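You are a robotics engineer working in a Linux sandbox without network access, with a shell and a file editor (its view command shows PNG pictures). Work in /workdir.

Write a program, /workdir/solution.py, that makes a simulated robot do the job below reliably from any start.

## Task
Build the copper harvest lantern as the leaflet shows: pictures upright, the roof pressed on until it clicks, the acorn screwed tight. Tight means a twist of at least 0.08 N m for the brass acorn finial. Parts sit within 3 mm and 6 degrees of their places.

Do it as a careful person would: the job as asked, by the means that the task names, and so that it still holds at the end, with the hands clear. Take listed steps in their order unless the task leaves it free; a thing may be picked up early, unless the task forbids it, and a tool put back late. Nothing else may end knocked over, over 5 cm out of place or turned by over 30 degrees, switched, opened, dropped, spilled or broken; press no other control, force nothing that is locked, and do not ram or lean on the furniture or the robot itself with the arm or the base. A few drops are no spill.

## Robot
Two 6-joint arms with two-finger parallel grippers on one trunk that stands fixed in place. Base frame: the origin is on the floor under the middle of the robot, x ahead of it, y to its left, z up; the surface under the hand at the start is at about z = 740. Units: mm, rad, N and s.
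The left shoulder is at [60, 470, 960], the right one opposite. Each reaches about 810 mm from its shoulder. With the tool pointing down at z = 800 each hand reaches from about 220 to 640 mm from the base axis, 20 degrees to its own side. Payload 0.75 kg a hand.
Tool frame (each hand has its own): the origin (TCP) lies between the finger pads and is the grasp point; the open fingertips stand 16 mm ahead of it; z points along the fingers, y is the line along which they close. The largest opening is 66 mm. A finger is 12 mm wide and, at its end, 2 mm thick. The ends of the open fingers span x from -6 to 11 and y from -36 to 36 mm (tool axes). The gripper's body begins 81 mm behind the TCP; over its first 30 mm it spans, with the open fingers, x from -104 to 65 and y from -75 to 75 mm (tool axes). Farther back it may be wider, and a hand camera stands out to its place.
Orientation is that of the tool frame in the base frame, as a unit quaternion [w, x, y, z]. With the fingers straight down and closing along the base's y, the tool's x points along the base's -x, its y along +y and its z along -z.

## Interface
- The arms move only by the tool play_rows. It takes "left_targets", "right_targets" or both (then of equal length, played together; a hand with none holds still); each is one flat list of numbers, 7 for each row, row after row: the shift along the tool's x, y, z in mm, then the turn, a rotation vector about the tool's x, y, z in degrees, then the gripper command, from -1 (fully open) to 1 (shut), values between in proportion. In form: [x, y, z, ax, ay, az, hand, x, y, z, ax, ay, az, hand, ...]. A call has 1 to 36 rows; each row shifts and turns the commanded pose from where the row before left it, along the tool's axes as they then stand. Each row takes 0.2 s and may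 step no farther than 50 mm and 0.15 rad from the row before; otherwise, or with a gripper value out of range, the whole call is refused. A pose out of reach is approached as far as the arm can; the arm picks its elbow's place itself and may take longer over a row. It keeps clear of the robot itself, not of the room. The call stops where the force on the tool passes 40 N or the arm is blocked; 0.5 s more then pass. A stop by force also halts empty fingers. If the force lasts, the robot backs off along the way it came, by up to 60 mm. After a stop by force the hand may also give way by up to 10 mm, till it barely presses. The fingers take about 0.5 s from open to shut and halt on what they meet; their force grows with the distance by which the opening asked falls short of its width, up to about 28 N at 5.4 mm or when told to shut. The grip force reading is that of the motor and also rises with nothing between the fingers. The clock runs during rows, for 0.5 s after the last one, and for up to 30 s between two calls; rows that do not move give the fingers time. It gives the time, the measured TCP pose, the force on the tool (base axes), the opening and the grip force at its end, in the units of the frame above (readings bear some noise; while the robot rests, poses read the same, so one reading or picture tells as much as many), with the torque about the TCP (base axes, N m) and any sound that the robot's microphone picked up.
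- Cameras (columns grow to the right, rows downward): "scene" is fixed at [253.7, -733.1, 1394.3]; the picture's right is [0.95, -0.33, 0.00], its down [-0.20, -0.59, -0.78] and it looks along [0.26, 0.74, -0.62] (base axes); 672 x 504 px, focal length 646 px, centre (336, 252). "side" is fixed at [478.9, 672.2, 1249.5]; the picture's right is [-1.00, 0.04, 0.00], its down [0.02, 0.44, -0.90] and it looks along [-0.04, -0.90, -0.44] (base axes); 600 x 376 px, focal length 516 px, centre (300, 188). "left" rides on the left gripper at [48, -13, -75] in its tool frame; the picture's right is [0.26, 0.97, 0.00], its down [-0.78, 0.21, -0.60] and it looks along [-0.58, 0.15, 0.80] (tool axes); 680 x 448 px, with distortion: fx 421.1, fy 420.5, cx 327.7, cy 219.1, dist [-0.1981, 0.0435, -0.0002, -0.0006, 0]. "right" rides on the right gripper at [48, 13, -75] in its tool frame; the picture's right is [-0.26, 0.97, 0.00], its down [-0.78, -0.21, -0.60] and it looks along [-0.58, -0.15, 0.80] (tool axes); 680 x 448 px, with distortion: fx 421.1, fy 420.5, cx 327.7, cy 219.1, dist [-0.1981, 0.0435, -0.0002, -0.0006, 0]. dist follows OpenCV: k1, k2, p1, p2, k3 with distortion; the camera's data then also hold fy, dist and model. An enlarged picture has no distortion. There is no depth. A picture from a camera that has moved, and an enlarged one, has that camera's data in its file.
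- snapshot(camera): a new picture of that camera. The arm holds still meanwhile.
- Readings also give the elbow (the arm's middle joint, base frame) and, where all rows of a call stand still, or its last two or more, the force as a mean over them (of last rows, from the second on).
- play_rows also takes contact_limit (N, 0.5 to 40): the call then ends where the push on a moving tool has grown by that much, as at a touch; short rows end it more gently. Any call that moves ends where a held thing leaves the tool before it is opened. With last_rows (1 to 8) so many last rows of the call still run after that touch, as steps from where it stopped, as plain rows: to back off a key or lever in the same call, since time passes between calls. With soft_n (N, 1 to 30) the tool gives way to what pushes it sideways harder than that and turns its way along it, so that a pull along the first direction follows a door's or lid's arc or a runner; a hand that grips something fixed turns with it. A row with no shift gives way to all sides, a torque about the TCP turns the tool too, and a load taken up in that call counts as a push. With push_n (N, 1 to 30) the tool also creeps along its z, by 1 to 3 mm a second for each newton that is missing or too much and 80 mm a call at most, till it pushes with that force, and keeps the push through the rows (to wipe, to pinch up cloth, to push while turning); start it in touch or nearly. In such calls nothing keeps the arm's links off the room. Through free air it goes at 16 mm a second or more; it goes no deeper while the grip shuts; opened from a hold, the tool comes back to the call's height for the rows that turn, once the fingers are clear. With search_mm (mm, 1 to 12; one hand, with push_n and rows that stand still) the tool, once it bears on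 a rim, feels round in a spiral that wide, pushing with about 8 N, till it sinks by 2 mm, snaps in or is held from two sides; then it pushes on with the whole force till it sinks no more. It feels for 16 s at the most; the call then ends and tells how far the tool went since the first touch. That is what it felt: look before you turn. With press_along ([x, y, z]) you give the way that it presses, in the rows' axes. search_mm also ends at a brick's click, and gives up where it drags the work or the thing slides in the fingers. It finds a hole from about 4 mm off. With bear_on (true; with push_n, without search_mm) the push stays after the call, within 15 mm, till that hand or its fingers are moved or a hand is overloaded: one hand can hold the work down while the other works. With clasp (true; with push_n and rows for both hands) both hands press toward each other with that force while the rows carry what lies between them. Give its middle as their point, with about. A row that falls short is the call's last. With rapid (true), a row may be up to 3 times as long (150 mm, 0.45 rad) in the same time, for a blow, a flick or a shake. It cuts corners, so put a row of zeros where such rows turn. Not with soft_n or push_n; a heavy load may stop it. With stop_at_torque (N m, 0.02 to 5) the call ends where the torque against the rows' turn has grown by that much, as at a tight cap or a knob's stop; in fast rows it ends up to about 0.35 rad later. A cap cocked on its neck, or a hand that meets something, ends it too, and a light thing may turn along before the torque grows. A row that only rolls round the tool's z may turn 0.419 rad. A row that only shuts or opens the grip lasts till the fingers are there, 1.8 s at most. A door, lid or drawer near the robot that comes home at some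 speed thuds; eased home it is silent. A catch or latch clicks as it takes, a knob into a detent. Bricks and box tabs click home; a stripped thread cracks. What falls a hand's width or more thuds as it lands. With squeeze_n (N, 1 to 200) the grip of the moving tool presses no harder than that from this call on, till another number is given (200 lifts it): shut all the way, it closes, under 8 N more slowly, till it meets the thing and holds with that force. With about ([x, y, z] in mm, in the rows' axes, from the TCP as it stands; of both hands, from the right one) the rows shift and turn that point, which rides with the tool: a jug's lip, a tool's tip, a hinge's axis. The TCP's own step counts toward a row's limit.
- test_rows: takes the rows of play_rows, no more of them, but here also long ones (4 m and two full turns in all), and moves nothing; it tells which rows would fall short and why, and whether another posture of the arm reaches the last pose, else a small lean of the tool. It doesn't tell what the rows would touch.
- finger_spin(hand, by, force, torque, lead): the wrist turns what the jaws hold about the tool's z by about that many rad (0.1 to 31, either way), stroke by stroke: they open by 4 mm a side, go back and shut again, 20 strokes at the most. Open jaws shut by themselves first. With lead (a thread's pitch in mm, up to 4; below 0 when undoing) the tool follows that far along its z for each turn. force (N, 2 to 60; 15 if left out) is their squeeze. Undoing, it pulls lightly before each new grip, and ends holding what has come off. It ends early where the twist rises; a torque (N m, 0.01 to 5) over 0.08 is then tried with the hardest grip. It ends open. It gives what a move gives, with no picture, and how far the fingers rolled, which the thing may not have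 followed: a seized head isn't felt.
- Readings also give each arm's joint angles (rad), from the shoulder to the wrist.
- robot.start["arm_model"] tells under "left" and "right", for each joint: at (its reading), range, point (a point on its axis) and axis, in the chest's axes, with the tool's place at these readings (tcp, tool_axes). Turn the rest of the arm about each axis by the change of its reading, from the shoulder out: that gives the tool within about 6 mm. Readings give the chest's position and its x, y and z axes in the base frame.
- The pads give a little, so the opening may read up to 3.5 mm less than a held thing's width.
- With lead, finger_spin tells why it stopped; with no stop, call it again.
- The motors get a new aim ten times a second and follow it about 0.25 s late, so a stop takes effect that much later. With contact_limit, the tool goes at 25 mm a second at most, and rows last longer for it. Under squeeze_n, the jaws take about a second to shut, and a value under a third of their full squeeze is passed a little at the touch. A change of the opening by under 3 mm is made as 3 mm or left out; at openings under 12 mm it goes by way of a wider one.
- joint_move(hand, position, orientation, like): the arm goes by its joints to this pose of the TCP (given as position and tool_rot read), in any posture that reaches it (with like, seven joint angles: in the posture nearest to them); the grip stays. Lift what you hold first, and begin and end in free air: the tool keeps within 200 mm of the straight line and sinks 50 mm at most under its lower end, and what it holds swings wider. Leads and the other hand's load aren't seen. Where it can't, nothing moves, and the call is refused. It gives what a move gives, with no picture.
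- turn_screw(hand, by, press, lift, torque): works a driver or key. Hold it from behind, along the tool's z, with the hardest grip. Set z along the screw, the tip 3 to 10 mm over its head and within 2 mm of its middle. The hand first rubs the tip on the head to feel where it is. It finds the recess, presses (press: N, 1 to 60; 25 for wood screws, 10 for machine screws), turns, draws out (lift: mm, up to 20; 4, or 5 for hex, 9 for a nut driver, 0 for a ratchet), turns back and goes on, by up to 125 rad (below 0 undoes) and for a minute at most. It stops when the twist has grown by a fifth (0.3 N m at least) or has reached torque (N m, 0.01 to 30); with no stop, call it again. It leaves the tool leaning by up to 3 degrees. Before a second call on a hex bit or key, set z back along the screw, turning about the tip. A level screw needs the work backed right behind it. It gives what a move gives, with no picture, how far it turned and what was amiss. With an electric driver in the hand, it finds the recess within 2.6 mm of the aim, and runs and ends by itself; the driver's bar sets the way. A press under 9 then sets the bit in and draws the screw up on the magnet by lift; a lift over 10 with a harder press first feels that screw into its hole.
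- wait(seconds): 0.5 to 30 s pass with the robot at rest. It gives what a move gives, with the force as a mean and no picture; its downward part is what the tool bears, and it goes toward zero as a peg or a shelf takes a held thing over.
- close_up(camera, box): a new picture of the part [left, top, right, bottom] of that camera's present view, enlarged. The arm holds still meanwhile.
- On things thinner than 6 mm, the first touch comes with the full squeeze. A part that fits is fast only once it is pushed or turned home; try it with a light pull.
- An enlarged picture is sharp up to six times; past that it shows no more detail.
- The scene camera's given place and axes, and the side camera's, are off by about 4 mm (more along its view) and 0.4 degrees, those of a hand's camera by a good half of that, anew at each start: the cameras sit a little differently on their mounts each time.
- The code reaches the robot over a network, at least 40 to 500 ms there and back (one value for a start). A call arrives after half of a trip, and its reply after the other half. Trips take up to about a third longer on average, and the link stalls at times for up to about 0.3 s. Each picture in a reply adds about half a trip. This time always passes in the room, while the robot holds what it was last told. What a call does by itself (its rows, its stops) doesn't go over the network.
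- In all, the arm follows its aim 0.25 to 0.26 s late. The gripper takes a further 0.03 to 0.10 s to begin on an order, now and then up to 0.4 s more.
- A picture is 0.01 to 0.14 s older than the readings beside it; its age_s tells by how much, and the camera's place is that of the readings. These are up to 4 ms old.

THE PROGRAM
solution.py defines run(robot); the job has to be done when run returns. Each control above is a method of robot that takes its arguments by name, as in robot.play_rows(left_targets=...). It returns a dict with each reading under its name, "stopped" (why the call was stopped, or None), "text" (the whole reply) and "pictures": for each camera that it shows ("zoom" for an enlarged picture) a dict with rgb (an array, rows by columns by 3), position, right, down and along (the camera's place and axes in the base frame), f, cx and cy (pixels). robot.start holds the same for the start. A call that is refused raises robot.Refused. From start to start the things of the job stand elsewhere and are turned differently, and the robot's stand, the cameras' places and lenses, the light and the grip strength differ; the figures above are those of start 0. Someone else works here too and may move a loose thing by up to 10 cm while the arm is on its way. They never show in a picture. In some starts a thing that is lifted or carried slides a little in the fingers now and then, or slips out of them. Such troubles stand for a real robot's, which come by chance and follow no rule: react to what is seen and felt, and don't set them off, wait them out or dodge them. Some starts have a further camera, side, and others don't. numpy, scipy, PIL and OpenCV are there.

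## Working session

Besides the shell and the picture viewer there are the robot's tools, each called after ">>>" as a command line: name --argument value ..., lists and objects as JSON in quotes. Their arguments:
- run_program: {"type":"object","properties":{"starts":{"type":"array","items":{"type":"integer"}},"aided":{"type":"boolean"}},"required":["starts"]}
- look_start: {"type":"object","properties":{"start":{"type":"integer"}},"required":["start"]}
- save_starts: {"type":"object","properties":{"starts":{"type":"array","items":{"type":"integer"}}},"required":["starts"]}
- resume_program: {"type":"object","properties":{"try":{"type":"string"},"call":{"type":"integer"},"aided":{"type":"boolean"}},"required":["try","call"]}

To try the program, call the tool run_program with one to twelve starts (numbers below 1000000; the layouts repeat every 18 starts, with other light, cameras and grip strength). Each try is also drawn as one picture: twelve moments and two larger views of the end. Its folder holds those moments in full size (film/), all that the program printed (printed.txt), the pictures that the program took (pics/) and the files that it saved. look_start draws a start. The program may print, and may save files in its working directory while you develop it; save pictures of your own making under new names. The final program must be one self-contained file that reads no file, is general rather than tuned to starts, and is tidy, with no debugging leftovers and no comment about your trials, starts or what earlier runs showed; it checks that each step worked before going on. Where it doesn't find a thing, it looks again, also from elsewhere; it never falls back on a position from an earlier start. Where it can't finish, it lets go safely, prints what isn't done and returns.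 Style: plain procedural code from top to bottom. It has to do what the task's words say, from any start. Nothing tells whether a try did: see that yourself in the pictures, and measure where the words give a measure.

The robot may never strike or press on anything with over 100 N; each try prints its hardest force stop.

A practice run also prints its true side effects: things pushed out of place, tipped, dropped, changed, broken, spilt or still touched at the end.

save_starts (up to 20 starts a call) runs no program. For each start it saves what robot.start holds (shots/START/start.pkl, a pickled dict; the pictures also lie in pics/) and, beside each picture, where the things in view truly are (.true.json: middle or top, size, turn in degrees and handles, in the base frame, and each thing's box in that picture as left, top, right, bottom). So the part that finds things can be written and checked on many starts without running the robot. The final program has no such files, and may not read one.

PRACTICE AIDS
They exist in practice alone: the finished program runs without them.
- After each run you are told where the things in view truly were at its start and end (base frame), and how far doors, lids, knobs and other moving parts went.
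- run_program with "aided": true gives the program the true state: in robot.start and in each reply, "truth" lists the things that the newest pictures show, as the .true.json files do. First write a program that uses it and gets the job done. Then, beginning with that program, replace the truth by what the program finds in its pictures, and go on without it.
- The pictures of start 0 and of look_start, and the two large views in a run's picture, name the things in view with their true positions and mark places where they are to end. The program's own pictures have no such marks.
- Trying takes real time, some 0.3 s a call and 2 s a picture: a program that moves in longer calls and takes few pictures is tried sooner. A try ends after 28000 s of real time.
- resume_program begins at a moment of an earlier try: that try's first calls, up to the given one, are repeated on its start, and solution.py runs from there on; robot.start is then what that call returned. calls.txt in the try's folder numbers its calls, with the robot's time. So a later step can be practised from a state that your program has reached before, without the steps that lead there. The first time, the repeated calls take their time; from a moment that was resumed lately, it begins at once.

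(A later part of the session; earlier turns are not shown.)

>>> run_program --starts '[16]'

```text
start 16: the program ran to its end; ended at 1 s after 7 calls; force stops 0; side effects: none; picture: runs/002_start16/film.png
truly, at the start (base frame, mm): copper lantern frame middle [518.0, 60.0, 804.0], turned -113.0 degrees; slim flameless candle middle [279.0, -70.0, 787.0], turned 122.0 degrees; red berry ring middle [284.0, 6.0, 746.0], turned -7.0 degrees; wide pumpkin pane middle [600.0, -169.0, 803.0], turned -99.0 degrees; wide pumpkin pane middle [525.0, -157.0, 803.0], turned -99.0 degrees; narrow leaf pane middle [562.0, -163.0, 803.0], turned -99.0 degrees; narrow leaf pane middle [487.0, -151.0, 803.0], turned -99.0 degrees; copper lantern roof middle [349.0, 205.0, 772.0], turned -161.0 degrees; brass acorn finial middle [299.0, -139.0, 752.0], turned -115.0 degrees; pane holder middle [546.0, -160.0, 752.0], turned -99.0 degrees
truly, at the end (base frame, mm): copper lantern frame middle [518.0, 60.0, 804.0], turned -113.0 degrees; slim flameless candle middle [279.0, -70.0, 787.0], turned 122.0 degrees; red berry ring middle [284.0, 6.0, 746.0], turned -7.0 degrees; wide pumpkin pane middle [600.0, -169.0, 803.0], turned -99.0 degrees; wide pumpkin pane middle [525.0, -157.0, 803.0], turned -99.0 degrees; narrow leaf pane middle [562.0, -163.0, 803.0], turned -99.0 degrees; narrow leaf pane middle [487.0, -151.0, 803.0], turned -99.0 degrees; copper lantern roof middle [349.0, 205.0, 772.0], turned -161.0 degrees; brass acorn finial middle [299.0, -139.0, 752.0], turned -115.0 degrees; pane holder middle [546.0, -160.0, 752.0], turned -99.0 degrees
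{'position': array([ 190.1, -662.3, 1426.2]), 'right': array([ 0.8937, -0.4486,  0.    ]), 'down': array([-0.2727, -0.5432, -0.7941]), 'along': array([ 0.3563,  0.7097, -0.6078]), 'f': 1057.4, 'cx': 158.8, 'cy': 323.8, 'age_s': 0.062, 'rgb': (504, 672, 3)}
1.53 times; it has an f, cx and cy of its own
{'position': array([ 190.1, -662.3, 1426.2]), 'right': array([ 0.8937, -0.4486,  0.    ]), 'down': array([-0.2727, -0.5432, -0.7941]), 'along': array([ 0.3563,  0.7097, -0.6078]), 'f': 2584.8, 'cx': 395.7, 'cy': 231.5, 'age_s': 0.076, 'rgb': (504, 672, 3)}
{'position': array([ 288.2,   96.7, 1086.8]), 'right': array([-0.2508,  0.9678,  0.023 ]), 'down': array([0.7841, 0.1891, 0.591 ]), 'along': array([ 0.5676,  0.1663, -0.8063]), 'f': 335.4, 'cx': 323.7, 'cy': 218.8, 'age_s': 0.035, 'rgb': (449, 680, 3)}
['Refused', '__class__', '__delattr__', '__dict__', '__dir__', '__doc__', '__eq__', '__firstlineno__', '__format__', '__ge__', '__getattr__', '__getattribute__', '__getstate__', '__gt__', '__hash__', '__init__', '__init_subclass__', '__le__', '__lt__', '__module__', '__ne__', '__new__', '__reduce__', '__reduce_ex__', '__repr__', '__setattr__', '__sizeof__', '__static_attributes__', '__str__', '__subclasshook__', '__weakref__', '_answer', '_n', 'start']
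```

```bash
cd /workdir; ls runs/002_start16 runs/002_start16/*; cat runs/002_start16/calls.txt; python3 -c "
import cv2, numpy as np,glob
f=sorted(glob.glob('runs/002_start16/pics/*zoom*.png')); print(f)
ims=[cv2.imread(x) for x in f[:6]]
cv2.imwrite('/tmp/m.png', np.vstack([np.hstack(ims[:3]),np.hstack(ims[3:])]))
"
```

```text
runs/002_start16/calls.txt
runs/002_start16/film.png
runs/002_start16/printed.txt
runs/002_start16/solution.py

runs/002_start16:
calls.txt
film
film.png
pics
printed.txt
solution.py

runs/002_start16/film:
00_0s.png
01_0s.png
02_0s.png
03_0s.png
04_0s.png
05_0s.png
06_1s.png
07_1s.png
08_1s.png
09_1s.png
10_1s.png
11_1s.png

runs/002_start16/pics:
000_left.json
000_left.png
000_right.json
000_right.png
000_scene.json
000_scene.png
000_side.json
000_side.png
001_zoom.json
001_zoom.png
002_zoom.json
002_zoom.png
003_zoom.json
003_zoom.png
004_zoom.json
004_zoom.png
005_zoom.json
005_zoom.png
006_zoom.json
006_zoom.png
007_zoom.json
007_zoom.png
1 0.1 s close_up
2 0.1 s close_up
3 0.2 s close_up
4 0.3 s close_up
5 0.4 s close_up
6 0.5 s close_up
7 0.6 s close_up
['runs/002_start16/pics/001_zoom.png', 'runs/002_start16/pics/002_zoom.png', 'runs/002_start16/pics/003_zoom.png', 'runs/002_start16/pics/004_zoom.png', 'runs/002_start16/pics/005_zoom.png', 'runs/002_start16/pics/006_zoom.png', 'runs/002_start16/pics/007_zoom.png']
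```

View /tmp/m.png

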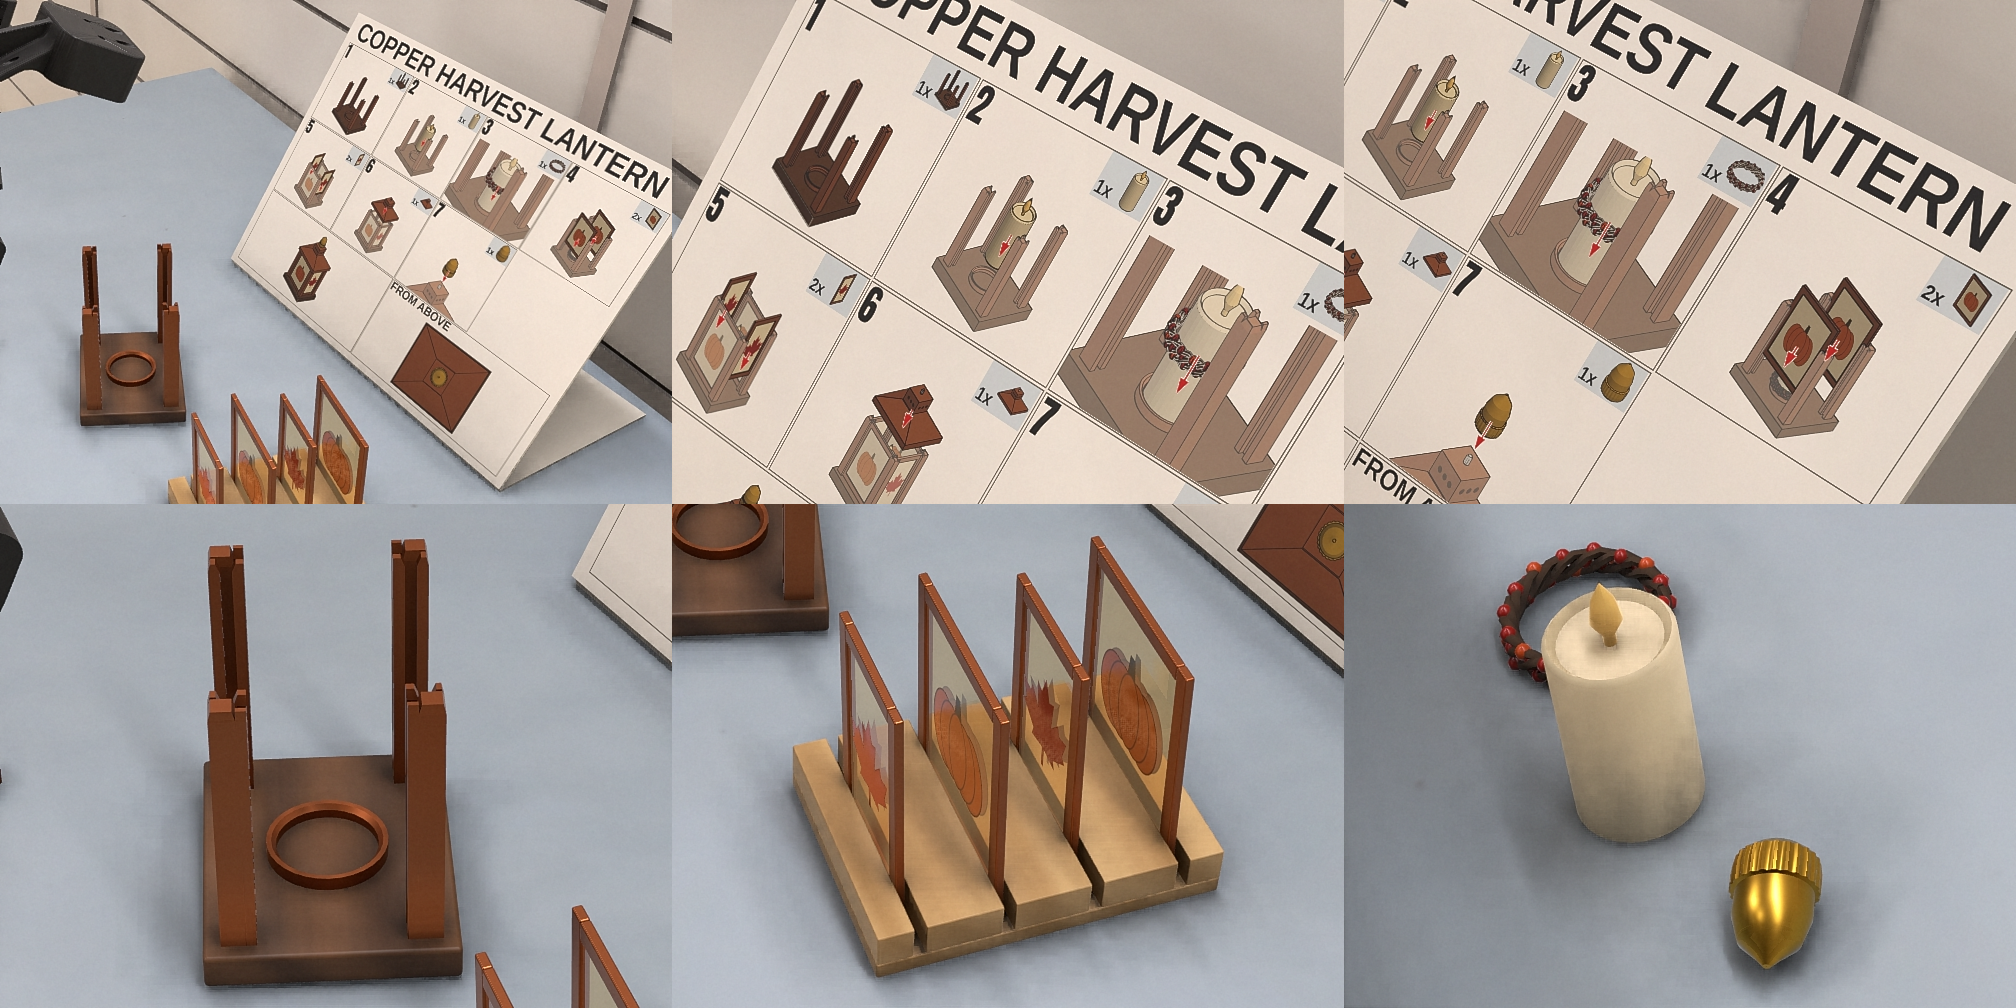

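```bash
cd /workdir
cat > solution.py <<'EOF'
import numpy as np, os, time
from scipy.spatial.transform import Rotation as Rot
def pose(r,h):
    q=r[h+'_tool_rot']; return np.array(r[h+'_position']), Rot.from_quat([q[1],q[2],q[3],q[0]]).as_matrix()
def run(robot):
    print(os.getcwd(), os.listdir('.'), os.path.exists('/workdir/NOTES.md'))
    h='right'
    p0,R0=pose(robot.start,h)
    def go(rows,**k):
        t=time.time()
        r=robot.play_rows(**{h+'_targets':[float(v) for row in rows for v in row]},**k)
        p,R=pose(r,h)
        print(rows[0],len(rows),'t',r['time_s'],'dp',np.round(p-p0,1),'dr',np.round(np.degrees(Rot.from_matrix(R@R0.T).as_rotvec()),2),'F',r[h+'_contact_force'],r[h+'_joint angles'],r['stopped'],list(r.get('pictures',{})),round(time.time()-t,2))
        return r
    r=go([[0,0,0,0,0,0,-1]]); print(r['text'])
    r=go([[0,0,0,0,0,0,-1]])
    for i in range(6): go([[1,0,0,0,0,0,-1]])
    for i in range(8): go([[-1,0,0,0,0,0,-1]])
    for i in range(6): go([[0,1,0,0,0,0,-1]])
    for i in range(8): go([[0,-1,0,0,0,0,-1]])
    for i in range(6): go([[0,0,1,0,0,0,-1]])
    for i in range(10): go([[0,0,-1,0,0,0,-1]])
    go([[-30,0,0,0,0,0,-1]]*4)
    go([[0,0,0,0,0,0,-1]]*4)
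    go([[30,0,0,0,0,0,-1]]*4)
    go([[0,0,0,0,0,0,-1]]*4)
    go([[0,0,30,0,0,0,-1]]*4)
    go([[0,0,-30,0,0,0,-1]]*4)
    r=robot.test_rows(right_targets=[-600,0,0,0,0,0,-1]); print(r)
    r=robot.test_rows(right_targets=[0,0,0,0,0,180,-1,0,0,0,0,0,90,-1]); print(r)
    r=robot.wait(seconds=0.5); print(r)
    r=robot.snapshot(camera='right'); print(r.keys(), r['text'])
    open('x.txt','w').write('a')
EOF
```

```text
(no output)
```

>>> run_program --starts '[16]'

```text
start 16: the program ran to its end; ended at 45 s after 56 calls; force stops 0; side effects: none; picture: runs/003_start16/film.png
truly, at the start (base frame, mm): copper lantern frame middle [518.0, 60.0, 804.0], turned -113.0 degrees; slim flameless candle middle [279.0, -70.0, 787.0], turned 122.0 degrees; red berry ring middle [284.0, 6.0, 746.0], turned -7.0 degrees; wide pumpkin pane middle [600.0, -169.0, 803.0], turned -99.0 degrees; wide pumpkin pane middle [525.0, -157.0, 803.0], turned -99.0 degrees; narrow leaf pane middle [562.0, -163.0, 803.0], turned -99.0 degrees; narrow leaf pane middle [487.0, -151.0, 803.0], turned -99.0 degrees; copper lantern roof middle [349.0, 205.0, 772.0], turned -161.0 degrees; brass acorn finial middle [299.0, -139.0, 752.0], turned -115.0 degrees; pane holder middle [546.0, -160.0, 752.0], turned -99.0 degrees
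truly, at the end (base frame, mm): copper lantern frame middle [518.0, 60.0, 804.0], turned -113.0 degrees; slim flameless candle middle [279.0, -70.0, 787.0], turned 122.0 degrees; red berry ring middle [284.0, 6.0, 746.0], turned -7.0 degrees; wide pumpkin pane middle [600.0, -169.0, 803.0], turned -99.0 degrees; wide pumpkin pane middle [525.0, -157.0, 803.0], turned -99.0 degrees; narrow leaf pane middle [562.0, -163.0, 803.0], turned -99.0 degrees; narrow leaf pane middle [487.0, -151.0, 803.0], turned -99.0 degrees; copper lantern roof middle [349.0, 205.0, 772.0], turned -161.0 degrees; brass acorn finial middle [299.0, -139.0, 752.0], turned -115.0 degrees; pane holder middle [546.0, -160.0, 752.0], turned -99.0 degrees
ow 1: joint 5 at its end (1 is at the shoulder); short by 420.0 mm and 0.0 rad; no clear posture reaches the last pose from here)', 'right hand would fall short': 'row 1 (row 1: joint 5 at its end (1 is at the shoulder); short by 420.0 mm and 0.0 rad; no clear posture reaches the last pose from here)', 'pictures': {}}
{'stopped': None, 'text': 'right hand would fall short: row 1, 2 (row 1: joint 6 at its end (1 is at the shoulder); short by 2.0 mm and 0.925 rad; another posture of the arm reaches the last pose)', 'right hand would fall short': 'row 1, 2 (row 1: joint 6 at its end (1 is at the shoulder); short by 2.0 mm and 0.925 rad; another posture of the arm reaches the last pose)', 'pictures': {}}
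{'stopped': None, 'text': 'time_s: 44.6\nleft_position: [335.2, 110.7, 1011.4]\nleft_tool_rot: [-0.005, 0.003, 1.0, 0.011]\nleft_contact_force: [0.8, 0.2, 0.8]\nleft_mean force: [0.21, -0.19, -0.34]\nleft_torque: [0.01, 0.01, -0.04]\nleft_gripper_width: 66.0\nleft_grip_force: 0.0\nleft_joint angles: [0.92, 0.344, 0.0, 1.264, -0.003, 1.557, 0.913]\nleft_elbow: [154.9, 345.0, 1222.0]\nright_position: [295.9, -200.4, 1099.1]\nright_tool_rot: [-0.009, -0.001, 1.0, -0.011]\nright_contact_force: [-2.8, -2.7, -5.0]\nright_mean force: [-3.38, -2.75, -4.9]\nright_torque: [0.03, -0.08, -0.07]\nright_gripper_width: 66.0\nright_grip_force: 0.1\nright_joint angles: [0.852, 0.023, 0.0, 1.414, -0.002, 1.735, 0.848]\nright_elbow: [104.0, -420.1, 1259.0]\nchest position: [0.0, -0.1, 959.9]\nchest axes: [[1.0, 0.0, 0.0], [0.0, 1.0, 0.0], [0.0, 0.0, 1.0]]', 'time_s': 44.6, 'left_position': [335.2, 110.7, 1011.4], 'left_tool_rot': [-0.005, 0.003, 1.0, 0.011], 'left_contact_force': [0.8, 0.2, 0.8], 'left_mean force': [0.21, -0.19, -0.34], 'left_torque': [0.01, 0.01, -0.04], 'left_gripper_width': 66.0, 'left_grip_force': 0.0, 'left_joint angles': [0.92, 0.344, 0.0, 1.264, -0.003, 1.557, 0.913], 'left_elbow': [154.9, 345.0, 1222.0], 'right_position': [295.9, -200.4, 1099.1], 'right_tool_rot': [-0.009, -0.001, 1.0, -0.011], 'right_contact_force': [-2.8, -2.7, -5.0], 'right_mean force': [-3.38, -2.75, -4.9], 'right_torque': [0.03, -0.08, -0.07], 'right_gripper_width': 66.0, 'right_grip_force': 0.1, 'right_joint angles': [0.852, 0.023, 0.0, 1.414, -0.002, 1.735, 0.848], 'right_elbow': [104.0, -420.1, 1259.0], 'chest position': [0.0, -0.1, 959.9], 'chest axes': [[1.0, 0.0, 0.0], [0.0, 1.0, 0.0], [0.0, 0.0, 1.0]], 'pictures': {}}
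dict_keys(['stopped', 'text', 'taken', 'pictures']) taken
```

```bash
cd /workdir; head -3 runs/003_start16/printed.txt | cut -c1-300; grep '^\[' runs/003_start16/printed.txt | cut -c1-190 | sed 's/None.*//; s/, 0, 0, 0, -1\]//' ; ls runs/003_start16 runs/003_start16/pics | head -30
```

```text
/workdir/runs/003_start16 ['.link', 'solution.py', 'printed.txt', 'pics'] True
[0, 0, 0, 0, 0, 0, -1] 1 t 0.8 dp [ 0.1 -0.9  0.1] dr [-0.23 -0.11  0.  ] F [-0.1, -1.2, -1.8] [0.86, 0.017, 0.0, 1.421, -0.002, 1.724, 0.859] None [] 0.45
time_s: 0.8
[0, 0, 0 1 t 0.8 dp [ 0.1 -0.9  0.1] dr [-0.23 -0.11  0.  ] F [-0.1, -1.2, -1.8] [0.86, 0.017, 0.0, 1.421, -0.002, 1.724, 0.859] 
[0, 0, 0 1 t 1.5 dp [ 0.1 -0.9  0.1] dr [-0.23 -0.11  0.  ] F [-0.1, -1.1, -1.2] [0.86, 0.017, 0.0, 1.421, -0.002, 1.724, 0.859] 
[1, 0, 0 1 t 2.3 dp [ 0.1 -0.8  0.1] dr [-0.23 -0.11  0.  ] F [2.5, 2.4, 2.8] [0.86, 0.017, 0.0, 1.421, -0.002, 1.724, 0.859] 
[1, 0, 0 1 t 3.1 dp [ 0.  -0.8  0.1] dr [-0.23 -0.12 -0.11] F [2.6, 1.9, 2.4] [0.86, 0.017, 0.0, 1.421, -0.002, 1.724, 0.859] 
[1, 0, 0 1 t 3.8 dp [-0.4 -0.1  0. ] dr [-0.23 -0.11  0.  ] F [3.5, 2.9, 2.5] [0.864, 0.017, 0.0, 1.421, -0.002, 1.724, 0.862] 
[1, 0, 0 1 t 4.6 dp [-1.2  0.4  0.1] dr [-0.23 -0.11  0.  ] F [4.9, 4.0, 3.5] [0.866, 0.016, 0.0, 1.421, -0.003, 1.724, 0.864] 
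[1, 0, 0 1 t 5.3 dp [-2.8  0.6 -2.2] dr [-0.34  0.11  0.  ] F [5.6, 6.3, 4.2] [0.871, 0.016, 0.0, 1.429, -0.003, 1.723, 0.867] 
[1, 0, 0 1 t 6.1 dp [-2.9  0.6 -2.2] dr [-0.34  0.11  0.  ] F [6.1, 5.8, 3.6] [0.871, 0.016, 0.0, 1.429, -0.003, 1.721, 0.867] 
[-1, 0, 0 1 t 6.9 dp [-3.   0.6 -2.2] dr [-0.34  0.11  0.  ] F [3.4, 3.2, 0.9] [0.871, 0.016, 0.0, 1.429, -0.003, 1.723, 0.867] 
[-1, 0, 0 1 t 7.7 dp [-3.   0.6 -2.1] dr [-0.34  0.11  0.  ] F [-0.8, 0.3, -3.0] [0.871, 0.016, 0.0, 1.429, -0.003, 1.723, 0.867] 
[-1, 0, 0 1 t 8.4 dp [-3.1  0.6 -2.1] dr [-0.46  0.11  0.  ] F [-1.3, -0.1, -1.8] [0.871, 0.016, 0.0, 1.429, -0.003, 1.723, 0.867] 
[-1, 0, 0 1 t 9.2 dp [-3.1  0.6 -2. ] dr [-0.34  0.11  0.  ] F [0.0, -0.1, -1.9] [0.871, 0.016, 0.0, 1.429, -0.003, 1.723, 0.867] 
[-1, 0, 0 1 t 9.9 dp [-3.2  0.4 -1.8] dr [-0.46  0.11  0.  ] F [-3.2, -3.6, -4.7] [0.871, 0.016, 0.0, 1.429, -0.003, 1.724, 0.867] 
[-1, 0, 0 1 t 10.7 dp [-3.   0.4 -1.7] dr [-0.46  0.11  0.12] F [-2.6, -1.9, -2.0] [0.869, 0.016, 0.0, 1.428, -0.003, 1.724, 0.866] 
[-1, 0, 0 1 t 11.5 dp [-2.1 -0.5 -1.6] dr [-0.46  0.11  0.12] F [-2.7, -2.6, -3.7] [0.867, 0.016, 0.0, 1.428, -0.003, 1.724, 0.862] 
[-1, 0, 0 1 t 12.2 dp [-1.9 -0.3 -1.3] dr [-0.46  0.11  0.12] F [-4.5, -5.9, -4.0] [0.866, 0.016, 0.0, 1.428, -0.003, 1.724, 0.862] 
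[0, 1, 0 1 t 13.0 dp [-1.1  0.8 -0.4] dr [-0.23 -0.11  0.12] F [-5.6, -5.4, -4.9] [0.866, 0.017, 0.0, 1.421, -0.003, 1.724, 0.862] 
[0, 1, 0 1 t 13.8 dp [-0.8  1.  -1.4] dr [-0.34  0.    0.12] F [-5.5, -4.9, -4.0] [0.866, 0.021, 0.0, 1.419, -0.003, 1.724, 0.862] 
[0, 1, 0 1 t 14.5 dp [ 0.   1.5 -1.3] dr [-0.34  0.    0.12] F [-5.3, -5.4, -4.8] [0.866, 0.024, 0.0, 1.415, -0.003, 1.724, 0.862] 
[0, 1, 0 1 t 15.4 dp [ 0.6  2.5 -0.6] dr [-0.34 -0.11  0.12] F [-4.8, -6.2, -5.1] [0.866, 0.028, 0.0, 1.408, -0.003, 1.726, 0.862] 
[0, 1, 0 1 t 16.1 dp [ 1.4  3.1 -0.9] dr [-0.34  0.    0.12] F [-4.5, -6.3, -5.2] [0.866, 0.031, 0.0, 1.407, -0.003, 1.728, 0.862] 
[0, 1, 0 1 t 16.9 dp [ 1.7  3.4 -1.1] dr [-0.34  0.    0.12] F [-4.0, -5.0, -5.1] [0.866, 0.033, 0.0, 1.405, -0.003, 1.728, 0.862] 
[0, -1, 0 1 t 17.7 dp [ 1.7  3.5 -1.1] dr [-0.34  0.    0.12] F [-2.6, -3.6, -3.0] [0.866, 0.033, 0.0, 1.405, -0.003, 1.728, 0.862] 
[0, -1, 0 1 t 18.4 dp [ 1.6  3.4 -1. ] dr [-0.34  0.    0.12] F [-3.4, -3.5, -3.8] [0.866, 0.033, 0.0, 1.403, -0.003, 1.728, 0.862] 
[0, -1, 0 1 t 19.2 dp [ 1.6  3.4 -0.9] dr [-0.34  0.    0.12] F [-1.8, -1.3, -1.1] [0.866, 0.033, 0.0, 1.403, -0.003, 1.728, 0.862] 
[0, -1, 0 1 t 19.9 dp [ 1.7  3.5 -1. ] dr [-0.34  0.    0.12] F [0.0, 1.1, 1.6] [0.866, 0.033, 0.0, 1.403, -0.003, 1.728, 0.862] 
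[0, -1, 0 1 t 20.7 dp [ 1.8  3.5 -1.1] dr [-0.34  0.    0.12] F [3.9, 5.7, 3.2] [0.866, 0.033, 0.0, 1.405, -0.003, 1.726, 0.862] 
[0, -1, 0 1 t 21.5 dp [ 1.8  3.4 -1.3] dr [-0.34  0.    0.12] F [4.2, 6.6, 4.1] [0.866, 0.033, 0.0, 1.405, -0.003, 1.726, 0.862] 
[0, -1, 0 1 t 22.2 dp [ 1.8  3.3 -1.3] dr [-0.34  0.    0.12] F [4.2, 7.4, 3.0] [0.866, 0.033, 0.0, 1.407, -0.003, 1.726, 0.86] 
[0, -1, 0 1 t 23.0 dp [ 1.2  2.2 -2.3] dr [-0.46  0.11  0.12] F [4.4, 7.8, 4.2] [0.864, 0.03, 0.0, 1.412, -0.003, 1.726, 0.859] 
[0, 0, 1 1 t 23.8 dp [ 0.9  1.6 -3.1] dr [-0.46  0.11  0.12] F [5.4, 8.1, 3.9] [0.864, 0.028, 0.0, 1.417, -0.003, 1.723, 0.859] 
[0, 0, 1 1 t 24.5 dp [ 0.9  1.3 -4.8] dr [-0.46  0.11  0.12] F [5.6, 6.3, 4.9] [0.864, 0.026, 0.0, 1.424, -0.003, 1.717, 0.859] 
[0, 0, 1 1 t 25.3 dp [ 1.2  1.5 -4.9] dr [-0.34  0.    0.12] F [4.3, 6.7, 3.3] [0.864, 0.026, 0.0, 1.426, -0.003, 1.714, 0.859] 
[0, 0, 1 1 t 26.1 dp [ 1.3  1.3 -6.8] dr [-0.57  0.11  0.12] F [4.5, 7.4, 4.0] [0.862, 0.026, 0.0, 1.433, -0.003, 1.709, 0.859] 
[0, 0, 1 1 t 26.8 dp [ 1.6  1.5 -7. ] dr [-0.34  0.    0.12] F [4.5, 6.8, 3.0] [0.862, 0.026, 0.0, 1.435, -0.003, 1.707, 0.859] 
[0, 0, 1 1 t 27.6 dp [ 2.3  0.8 -8.9] dr [-0.46  0.11  0.12] F [5.2, 7.4, 4.7] [0.86, 0.026, 0.0, 1.44, -0.003, 1.702, 0.855] 
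[0, 0, -1 1 t 28.4 dp [ 2.1  0.5 -8.5] dr [-0.46  0.11  0.12] F [5.0, 6.2, 1.5] [0.859, 0.024, 0.0, 1.44, -0.003, 1.703, 0.855] 
[0, 0, -1 1 t 29.1 dp [ 1.6  0.  -8.3] dr [-0.46  0.11  0.12] F [1.4, 3.3, 0.7] [0.859, 0.024, 0.0, 1.44, -0.003, 1.705, 0.855] 
[0, 0, -1 1 t 29.9 dp [ 1.4 -0.6 -8.2] dr [-0.57  0.23  0.12] F [1.6, 3.3, -1.0] [0.859, 0.024, 0.0, 1.44, -0.003, 1.709, 0.855] 
[0, 0, -1 1 t 30.6 dp [ 1.  -1.1 -8.2] dr [-0.8   0.46  0.12] F [-0.2, 0.2, -3.2] [0.859, 0.024, 0.0, 1.44, -0.003, 1.712, 0.855] 
[0, 0, -1 1 t 31.4 dp [ 0.8 -1.5 -6.9] dr [-0.92  0.46  0.12] F [-1.3, -1.4, -4.1] [0.859, 0.023, 0.0, 1.436, -0.003, 1.717, 0.855] 
[0, 0, -1 1 t 32.2 dp [ 0.4 -1.8 -6.4] dr [-0.92  0.46  0.12] F [-0.5, -1.5, -4.6] [0.859, 0.023, 0.0, 1.435, -0.003, 1.721, 0.855] 
[0, 0, -1 1 t 32.9 dp [ 0.2 -2.  -6.1] dr [-1.03  0.46  0.12] F [-0.9, -0.8, -5.4] [0.859, 0.023, 0.0, 1.433, -0.003, 1.723, 0.855] 
[0, 0, -1 1 t 33.7 dp [ 0.7 -1.7 -2.4] dr [-0.69  0.34  0.12] F [-3.0, -3.1, -3.9] [0.859, 0.023, 0.0, 1.421, -0.003, 1.73, 0.855] 
[0, 0, -1 1 t 34.5 dp [ 0.9 -1.2 -0.4] dr [-0.57  0.23  0.12] F [-2.9, -2.5, -5.1] [0.859, 0.023, 0.0, 1.414, -0.003, 1.733, 0.855] 
[0, 0, -1 1 t 35.2 dp [ 0.7 -1.6  0. ] dr [-0.69  0.34  0.12] F [-2.1, -2.6, -5.1] [0.859, 0.023, 0.0, 1.414, -0.003, 1.737, 0.855] 
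[-30, 0, 0 4 t 36.6 dp [119.7  -0.7   0.6] dr [-0.23  0.23 -0.11] F [-9.6, -7.3, -6.2] [0.656, 0.358, 0.0, 0.946, -0.003, 1.862, 0.654] 
[0, 0, 0 4 t 38.0 dp [120.2  -0.4   1. ] dr [-0.23  0.11 -0.11] F [-9.4, -6.3, -6.8] [0.656, 0.36, 0.0, 0.941, -0.003, 1.864, 0.654] 
[30, 0, 0 4 t 39.3 dp [ 4.9 -0.5  1.5] dr [-0.34  0.    0.12] F [5.6, 5.8, 4.4] [0.852, 0.031, 0.0, 1.398, -0.003, 1.737, 0.846] 
[0, 0, 0 4 t 40.7 dp [ 4.4 -0.9  1. ] dr [-0.46  0.11  0.  ] F [6.6, 6.4, 3.3] [0.852, 0.03, 0.0, 1.401, -0.003, 1.737, 0.848] 
[0, 0, 30 4 t 42.0 dp [   2.6   -2.4 -109.2] dr [ 0.34 -0.46  0.12] F [1.0, 0.4, 2.6] [0.852, 0.03, 0.0, 1.773, -0.002, 1.349, 0.85] 
[0, 0, -30 4 t 43.4 dp [ 2.4 -2.5 -1.2] dr [-0.46  0.34  0.  ] F [-2.7, -2.7, -5.0] [0.853, 0.023, 0.0, 1.417, -0.002, 1.731, 0.848] 
runs/003_start16:
calls.txt
film
film.png
pics
printed.txt
solution.py
x.txt

runs/003_start16/pics:
000_left.json
000_left.png
000_right.json
000_right.png
000_scene.json
000_scene.png
000_side.json
000_side.png
064_right.json
064_right.png
```

```bash
mkdir -p /workdir/dev; cd /workdir; cat > dev/kin.py <<'EOF'
import numpy as np, pickle, json
from scipy.spatial.transform import Rotation as Rot
L1,L2,L3,BEND=305.85,300.0,199.75,0.19595
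SH={'left':np.array([60,470,960.]),'right':np.array([60,-470,960.])}
SG={'left':-1,'right':1}
LIM=np.array([[-3.054,3.054],[-1.815,1.2217],[0.035,3.1067],[-3.054,3.054],[-1.8326,2.199],[-3.054,3.054]])
def Rx(a): c,s=np.cos(a),np.sin(a); return np.array([[1,0,0],[0,c,-s],[0,s,c]])
def Ry(a): c,s=np.cos(a),np.sin(a); return np.array([[c,0,s],[0,1,0],[-s,0,c]])
def Rz(a): c,s=np.cos(a),np.sin(a); return np.array([[c,-s,0],[s,c,0],[0,0,1]])
def T(R=None,p=None):
    M=np.eye(4)
    if R is not None: M[:3,:3]=R
    if p is not None: M[:3,3]=p
    return M
def inv(M): return T(M[:3,:3].T,-M[:3,:3].T@M[:3,3])
def rv(R): return Rot.from_matrix(R).as_rotvec()
def ex(v): return Rot.from_rotvec(v).as_matrix()
TOOL=Ry(np.pi/2)
def fk(h,q):
    s=SG[h]; R=Rz(s*q[0])@Ry(q[1]); p=SH[h]+R@np.array([L1*np.sin(BEND),0,L1*np.cos(BEND)])
    R=R@Ry(q[2]-np.pi/2); p=p+R[:,0]*L2
    R=R@Rx(s*q[3])@Ry(q[4])@Rx(s*q[5]); p=p+R[:,0]*L3
    return T(R@TOOL,p)
def ik(h,M):
    s=SG[h]; w=M[:3,3]-L3*M[:3,2]-SH[h]; r=np.hypot(w[0],w[1]); d=np.linalg.norm(w)
    if d>L1+L2-0.5: return None
    a=np.arctan2(w[1],w[0]); up=np.arctan2(r,w[2])-np.arccos((L1**2+d*d-L2**2)/(2*L1*d))
    q2=up-BEND; q3=np.pi-np.arccos((L1**2+L2**2-d*d)/(2*L1*L2))+BEND
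    W=(Rz(a)@Ry(q2+q3-np.pi/2)).T@M[:3,:3]@TOOL.T
    q5=np.arccos(np.clip(W[0,0],-1,1)); q4=np.arctan2(W[1,0],-W[2,0]); q6=np.arctan2(W[0,1],W[0,2])
    return np.array([s*a,q2,q3,s*q4,q5,s*q6])
def pose(r,h):
    q=r[h+'_tool_rot']; return T(Rot.from_quat([q[1],q[2],q[3],q[0]]).as_matrix(),r[h+'_position'])
def joints(r,h): return np.array(r[h+'_joint angles'])[[0,1,3,4,5,6]]
DOWN=np.diag([-1.,1,-1])
def down(p,yaw=0,tilt=0): return T(Rz(yaw)@Ry(-tilt)@DOWN,p)
def truth(start):
    t={}
    for c in ('scene','side','left','right'):
        try: th=json.load(open(f'/workdir/shots/{start}/pics/000_{c}.true.json'))['things']
        except Exception: continue
        for x in th: t[(x['name'],tuple(x['centre']))]=x
    return list(t.values())
EOF
cd dev; python3 -c "
from kin import *
np.set_printoptions(precision=4,suppress=True,linewidth=200)
for i in (0,1,5):
    s=pickle.load(open(f'../shots/{i}/start.pkl','rb'))
    for h in ('left','right'):
        q=np.array(s['arm_model'][h]['at'])[[0,1,3,4,5,6]]; M=fk(h,q); P=pose(s,h)
        print(M[:3,3]-P[:3,3], np.degrees(rv(M[:3,:3].T@P[:3,:3])), ik(h,M)-q)
for i in range(18):
    out=[]
    for t in sorted(truth(i),key=lambda t:(t['name'],t['centre'][0])):
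        c=np.array(t['centre'])
        d={h:np.hypot(*(c-SH[h])[:2]) for h in SH}
        if 'holder' in t['name']: continue
        if 'pane' in t['name']:
            best=[]
            for h in SH:
                for th in range(0,61,5):
                    ok=False
                    for flip in (0,np.pi):
                        y=np.radians(t['yaw'])+flip
                        u=np.array([np.cos(y),np.sin(y),0])
                        p=c*[1,1,0]+[0,0,870]-u*min(th,25)*(1 if 'wide' in t['name'] else .7)
                        M=down(p,y,np.radians(th))
                        if np.linalg.norm(M[:3,3]-L3*M[:3,2]-SH[h])<592: ok=True
                    if ok: best.append(h[0]+str(th)); break
            out.append(t['name'][0]+':'+('/'.join(best) or 'XX'))
        else: out.append(t['name'].split()[-1][:4]+f\" {d['left']:.0f}/{d['right']:.0f}\")
    print(i,'  '.join(out))
"
```

```text
[-0.0779 -0.081  -0.1656] [-0.0272 -0.04   -0.0295] [ 0. -0.  0.  0. -0. -0.]
[-0.2096  0.063   0.0616] [ 0.0278 -0.0888  0.0746] [ 0. -0.  0.  0.  0.  0.]
[0.096  0.0196 0.0452] [ 0.0536 -0.0402 -0.0668] [0. 0. 0. 0. 0. 0.]
[-0.076   0.1227 -0.0481] [ 0.0178 -0.1209  0.0775] [-0.  0.  0. -0. -0. -0.]
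[-0.0996  0.092  -0.0281] [ 0.0348 -0.0923 -0.0041] [ 0.  0.  0.  0. -0.  0.]
[-0.2164 -0.0925 -0.0442] [-0.0114 -0.1021 -0.0389] [ 0.  0.  0. -0. -0. -0.]
0 fini 890/635  fram 651/551  roof 685/791  n:r0  n:r0  ring 584/684  cand 704/370  w:r0  w:r0
1 fini 686/715  fram 577/656  roof 480/996  n:l45/r0  n:r20  ring 554/841  cand 434/603  w:l50/r0  w:r50
2 fini 782/622  fram 604/652  roof 471/851  n:l30/r0  n:l50/r0  ring 557/531  cand 372/739  w:l35/r0  w:r0
3 fini 655/586  fram 475/610  roof 615/761  n:r0  n:r0  ring 705/472  cand 773/591  w:r0  w:r0
4 fini 585/596  fram 790/632  roof 564/805  n:r0  n:r0  ring 408/722  cand 701/524  w:r0  w:r0
5 fini 670/727  fram 552/618  roof 581/926  n:l45/r0  n:r0  ring 378/794  cand 786/655  w:r0  w:r0
6 fini 659/541  fram 611/680  roof 502/615  n:l45/r0  n:l55/r0  ring 517/790  cand 845/570  w:l45/r0  w:l55/r0
7 fini 642/796  fram 423/672  roof 537/881  n:r0  n:r5  ring 364/836  cand 534/1049  w:r0  w:r5
8 fini 382/782  fram 596/994  roof 528/612  n:l45/r0  n:r0  ring 474/782  cand 766/727  w:l55/r0  w:r0
9 fini 807/561  fram 521/591  roof 473/889  n:l50/r25  n:r40  ring 346/738  cand 552/766  w:r30  w:r50
10 fini 613/502  fram 680/678  roof 465/916  n:l50/r0  n:l60/r0  ring 502/713  cand 570/620  w:l50/r0  w:r0
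11 fini 404/666  fram 518/667  roof 581/948  n:l40/r0  n:r5  ring 633/731  cand 468/766  w:l55/r0  w:r15
12 fini 668/762  fram 328/701  roof 310/971  n:l0/r0  n:l0/r5  ring 566/944  cand 463/805  w:l0/r0  w:l10/r15
13 fini 500/653  fram 663/715  roof 567/907  n:l45/r0  n:l60/r0  ring 444/790  cand 503/539  w:l50/r0  w:r0
14 fini 469/714  fram 598/472  roof 591/722  n:r0  n:r0  ring 467/877  cand 597/963  w:r0  w:r0
15 fini 482/593  fram 618/804  roof 345/977  n:l35/r0  n:l40  ring 342/756  cand 495/762  w:l35/r0  w:l40
16 fini 654/408  fram 615/700  roof 392/734  n:r0  n:r5  ring 515/526  cand 583/456  w:r0  w:r15
17 fini 643/793  fram 548/625  roof 565/922  n:r0  n:XX  ring 315/887  cand 708/695  w:XX  w:XX
```

```bash
cd /workdir; cat > dev/mot.py <<'EOF'
from kin import *
import cv2
CAM={}
class Bot:
    def __init__(s,robot):
        s.r=robot; s.last=robot.start; s.cmd={h:pose(robot.start,h) for h in SH}; s.grip={h:-1. for h in SH}; s.log=[]; s.pics=[]
        for h in SH:
            p=robot.start['pictures'].get(h) if 'pictures' in robot.start else None
            y=1 if h=='right' else -1
            CAM[h]=T(np.array([[-.26*y,.9659,0],[-.7775,-.2083*y,-.5934],[-.5731,-.1536*y,.805]]).T,[48,13*y,-75])
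            u,_,vt=np.linalg.svd(CAM[h][:3,:3]); CAM[h][:3,:3]=u@vt
    def path(s,h,Ms,**k):
        rows=[]; c=s.cmd[h]
        for M in Ms:
            D=inv(c)@M; rows.append(list(D[:3,3])+list(np.degrees(rv(D[:3,:3])))+[s.grip[h]]); c=M
        for i in range(0,len(rows),36):
            r=s.r.play_rows(**{h+'_targets':[float(v) for row in rows[i:i+36] for v in row]},**k); s.last=r
            s.cmd[h]=Ms[min(i+35,len(rows)-1)]
            if r['stopped']: print('STOP',r['stopped']); s.cmd[h]=pose(r,h); break
        s.log.append((h,s.cmd[h].copy(),{k:v for k,v in r.items() if k not in('pictures','text')}))
        return r
    def move(s,h,M,step=35,ang=.12,**k):
        A=s.cmd[h]; w=rv(A[:3,:3].T@M[:3,:3]); d=M[:3,3]-A[:3,3]
        n=int(max(1,np.ceil(np.linalg.norm(d)/step),np.ceil(np.linalg.norm(w)/ang)))
        return s.path(h,[T(A[:3,:3]@ex(w*i/n),A[:3,3]+d*i/n) for i in range(1,n+1)],**k)
    def jmove(s,h,M,**k):
        q0=ik(h,s.cmd[h]); q1=ik(h,M)
        for n in range(1,200):
            Ms=[fk(h,q0+(q1-q0)*i/n) for i in range(n+1)]
            if all(np.linalg.norm(a[:3,3]-b[:3,3])<40 and np.linalg.norm(rv(a[:3,:3].T@b[:3,:3]))<.14 for a,b in zip(Ms,Ms[1:])): break
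        return s.path(h,Ms[1:],**k)
    def hand(s,h,g,**k):
        s.grip[h]=g; return s.path(h,[s.cmd[h]]*2,**k)
    def keep(s,p,cam,tag):
        p=dict(p); p['cam']=cam; p['tag']=tag; p['reading']={k:v for k,v in s.last.items() if k not in('pictures','text')}; s.pics.append(p); return p
    def snap(s,cam,tag=''):
        r=s.r.snapshot(camera=cam); p=s.keep(r['pictures'][cam],cam,tag); p['truth']=r.get('truth'); return p
    def zoom(s,cam,box,tag=''):
        r=s.r.close_up(camera=cam,box=[int(b) for b in box]); p=s.keep(r['pictures']['zoom'],cam,tag); p['truth']=r.get('truth'); return p
    def save(s):
        pickle.dump(dict(log=s.log,pics=s.pics),open('data.pkl','wb'))
def project(p,X):
    X=np.atleast_2d(X)-p['position']; x,y,z=X@p['right'],X@p['down'],X@p['along']; x=x/z; y=y/z
    if 'dist' in p:
        k1,k2,p1,p2,k3=p['dist']; r2=x*x+y*y; g=1+k1*r2+k2*r2*r2
        x,y=x*g+2*p1*x*y+p2*(r2+2*x*x),y*g+p1*(r2+2*y*y)+2*p2*x*y
    return np.c_[p['f']*x+p['cx'],p.get('fy',p['f'])*y+p['cy']]
def look_from(h,target,dist,az,el):
    """tool pose whose camera looks at target, heading az, depression el"""
    z=np.array([np.cos(el)*np.cos(az),np.cos(el)*np.sin(az),-np.sin(el)]); x=np.array([-np.sin(az),np.cos(az),0])
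    C=T(np.c_[x,np.cross(z,x),z],np.array(target)-z*dist)
    return C@inv(CAM[h])
EOF
cat > solution.py <<'EOF'
import sys; sys.path.insert(0,'/workdir/dev')
from mot import *
def run(robot):
    b=Bot(robot); h='left'; F=np.array([329,78,804.]); rad=np.radians
    b.jmove(h,down([300,150,1060],rad(-50)))
    for az,el,d,dz in [(-50,88,260,0),(-20,60,260,0),(-80,60,260,0),(-50,35,260,0),(-10,35,260,0),(-100,40,260,0),(-66,88,175,0)]:
        M=look_from(h,F+[0,0,dz],d,rad(az),rad(el)); print(M[:3,3],ik(h,M))
        if M[2,3]<900: continue
        b.jmove(h,M); p=b.snap(h,'frame')
        b.zoom(h,[170,20,500,300],'frame')
    b.jmove(h,down([300,300,1060],rad(-30)))
    for cam in('scene','side'):
        p=robot.start['pictures'][cam]; u=project(p,F)[0]; w=95*p['f']/np.linalg.norm(F-p['position'])
        b.zoom(cam,[u[0]-w,u[1]-w,u[0]+w,u[1]+w],'frame')
    b.save()
EOF
```

```text
(no output)
```

>>> run_program --starts '[3]'

```text
start 3: the program ran to its end; ended at 16 s after 16 calls; force stops 0; side effects: none; picture: runs/004_start3/film.png
truly, at the start (base frame, mm): copper lantern frame middle [329.0, 78.0, 804.0], turned 114.0 degrees; slim flameless candle middle [545.0, -132.0, 787.0], turned 30.0 degrees; red berry ring middle [403.0, -146.0, 746.0], turned -143.0 degrees; wide pumpkin pane middle [606.0, -299.0, 803.0], turned -99.0 degrees; wide pumpkin pane middle [531.0, -288.0, 803.0], turned -99.0 degrees; narrow leaf pane middle [568.0, -293.0, 803.0], turned -99.0 degrees; narrow leaf pane middle [493.0, -282.0, 803.0], turned -99.0 degrees; copper lantern roof middle [556.0, 107.0, 772.0], turned -75.0 degrees; brass acorn finial middle [464.0, -45.0, 752.0], turned -86.0 degrees
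truly, at the end (base frame, mm): copper lantern frame middle [329.0, 78.0, 804.0], turned 114.0 degrees; slim flameless candle middle [545.0, -132.0, 787.0], turned 30.0 degrees; red berry ring middle [403.0, -146.0, 746.0], turned -143.0 degrees; wide pumpkin pane middle [606.0, -299.0, 803.0], turned -99.0 degrees; wide pumpkin pane middle [531.0, -288.0, 803.0], turned -99.0 degrees; narrow leaf pane middle [568.0, -293.0, 803.0], turned -99.0 degrees; narrow leaf pane middle [493.0, -282.0, 803.0], turned -99.0 degrees; copper lantern roof middle [556.0, 107.0, 772.0], turned -75.0 degrees; brass acorn finial middle [464.0, -45.0, 752.0], turned -86.0 degrees
[322.38998744  86.0384716  973.86265659] [ 0.95205981  1.00777248  0.33120879  0.06643848  2.40034955 -0.14777446]
[245.46455471 108.5145224  949.0941925 ] [1.06096239 0.26346322 1.59994452 0.07444573 1.36338717 0.43108209]
[313.65862893 165.60107894 949.0941925 ] [ 0.90266898  0.24076773  1.63312546 -0.05390082  1.36638541 -0.74241445]
[237.85404914 186.78447977 897.91476985] [ 1.04219916 -0.09976043  2.3024828  -0.09266827  0.62052537 -0.02607596]
[189.2528351  102.74625834 897.91476985] [ 1.38623622  0.16463027  1.96459094 -0.38159399  0.93070697  1.16653152]
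[352.23113203 209.15445661 909.92664637] [ 0.62026397  0.15604604  1.91170525  0.25748195  0.98543847 -1.52074658]
[326.06831802  84.83904771 888.91443629] [ 1.0022198   0.96636363  0.69706045 -0.09614821  2.07129784 -0.43243871]
```

```bash
cd /workdir; cat > dev/mont.py <<'EOF'
import sys,pickle,cv2,numpy as np,glob
def montage(ims,cols=3,w=None,out='/tmp/m.png',rgb=True):
    w=w or max(i.shape[1] for i in ims); ims=[cv2.resize(i,(w,int(round(i.shape[0]*w/i.shape[1]))),interpolation=cv2.INTER_AREA) if i.shape[1]!=w else i for i in ims]
    h=max(i.shape[0] for i in ims); ims=[np.pad(i,((0,h-i.shape[0]),(0,0),(0,0))) for i in ims]
    while len(ims)%cols: ims.append(ims[0]*0)
    m=np.vstack([np.hstack(ims[i:i+cols]) for i in range(0,len(ims),cols)])
    cv2.imwrite(out,m[:,:,::-1] if rgb else m)
if __name__=='__main__':
    d=pickle.load(open(glob.glob(f'/workdir/runs/{sys.argv[1]}*/data.pkl')[0],'rb'))
    idx=eval(sys.argv[2]) if len(sys.argv)>2 else range(len(d['pics']))
    print([(i,p['cam'],p['tag']) for i,p in enumerate(d['pics'])] if len(sys.argv)<3 else len(d['pics']))
    montage([d['pics'][i]['rgb'] for i in idx],int(sys.argv[3]) if len(sys.argv)>3 else 3,int(sys.argv[4]) if len(sys.argv)>4 else None)
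EOF
python3 dev/mont.py 004 "[0,1,3,5,6,7]" 3 600
```

```text
10
```

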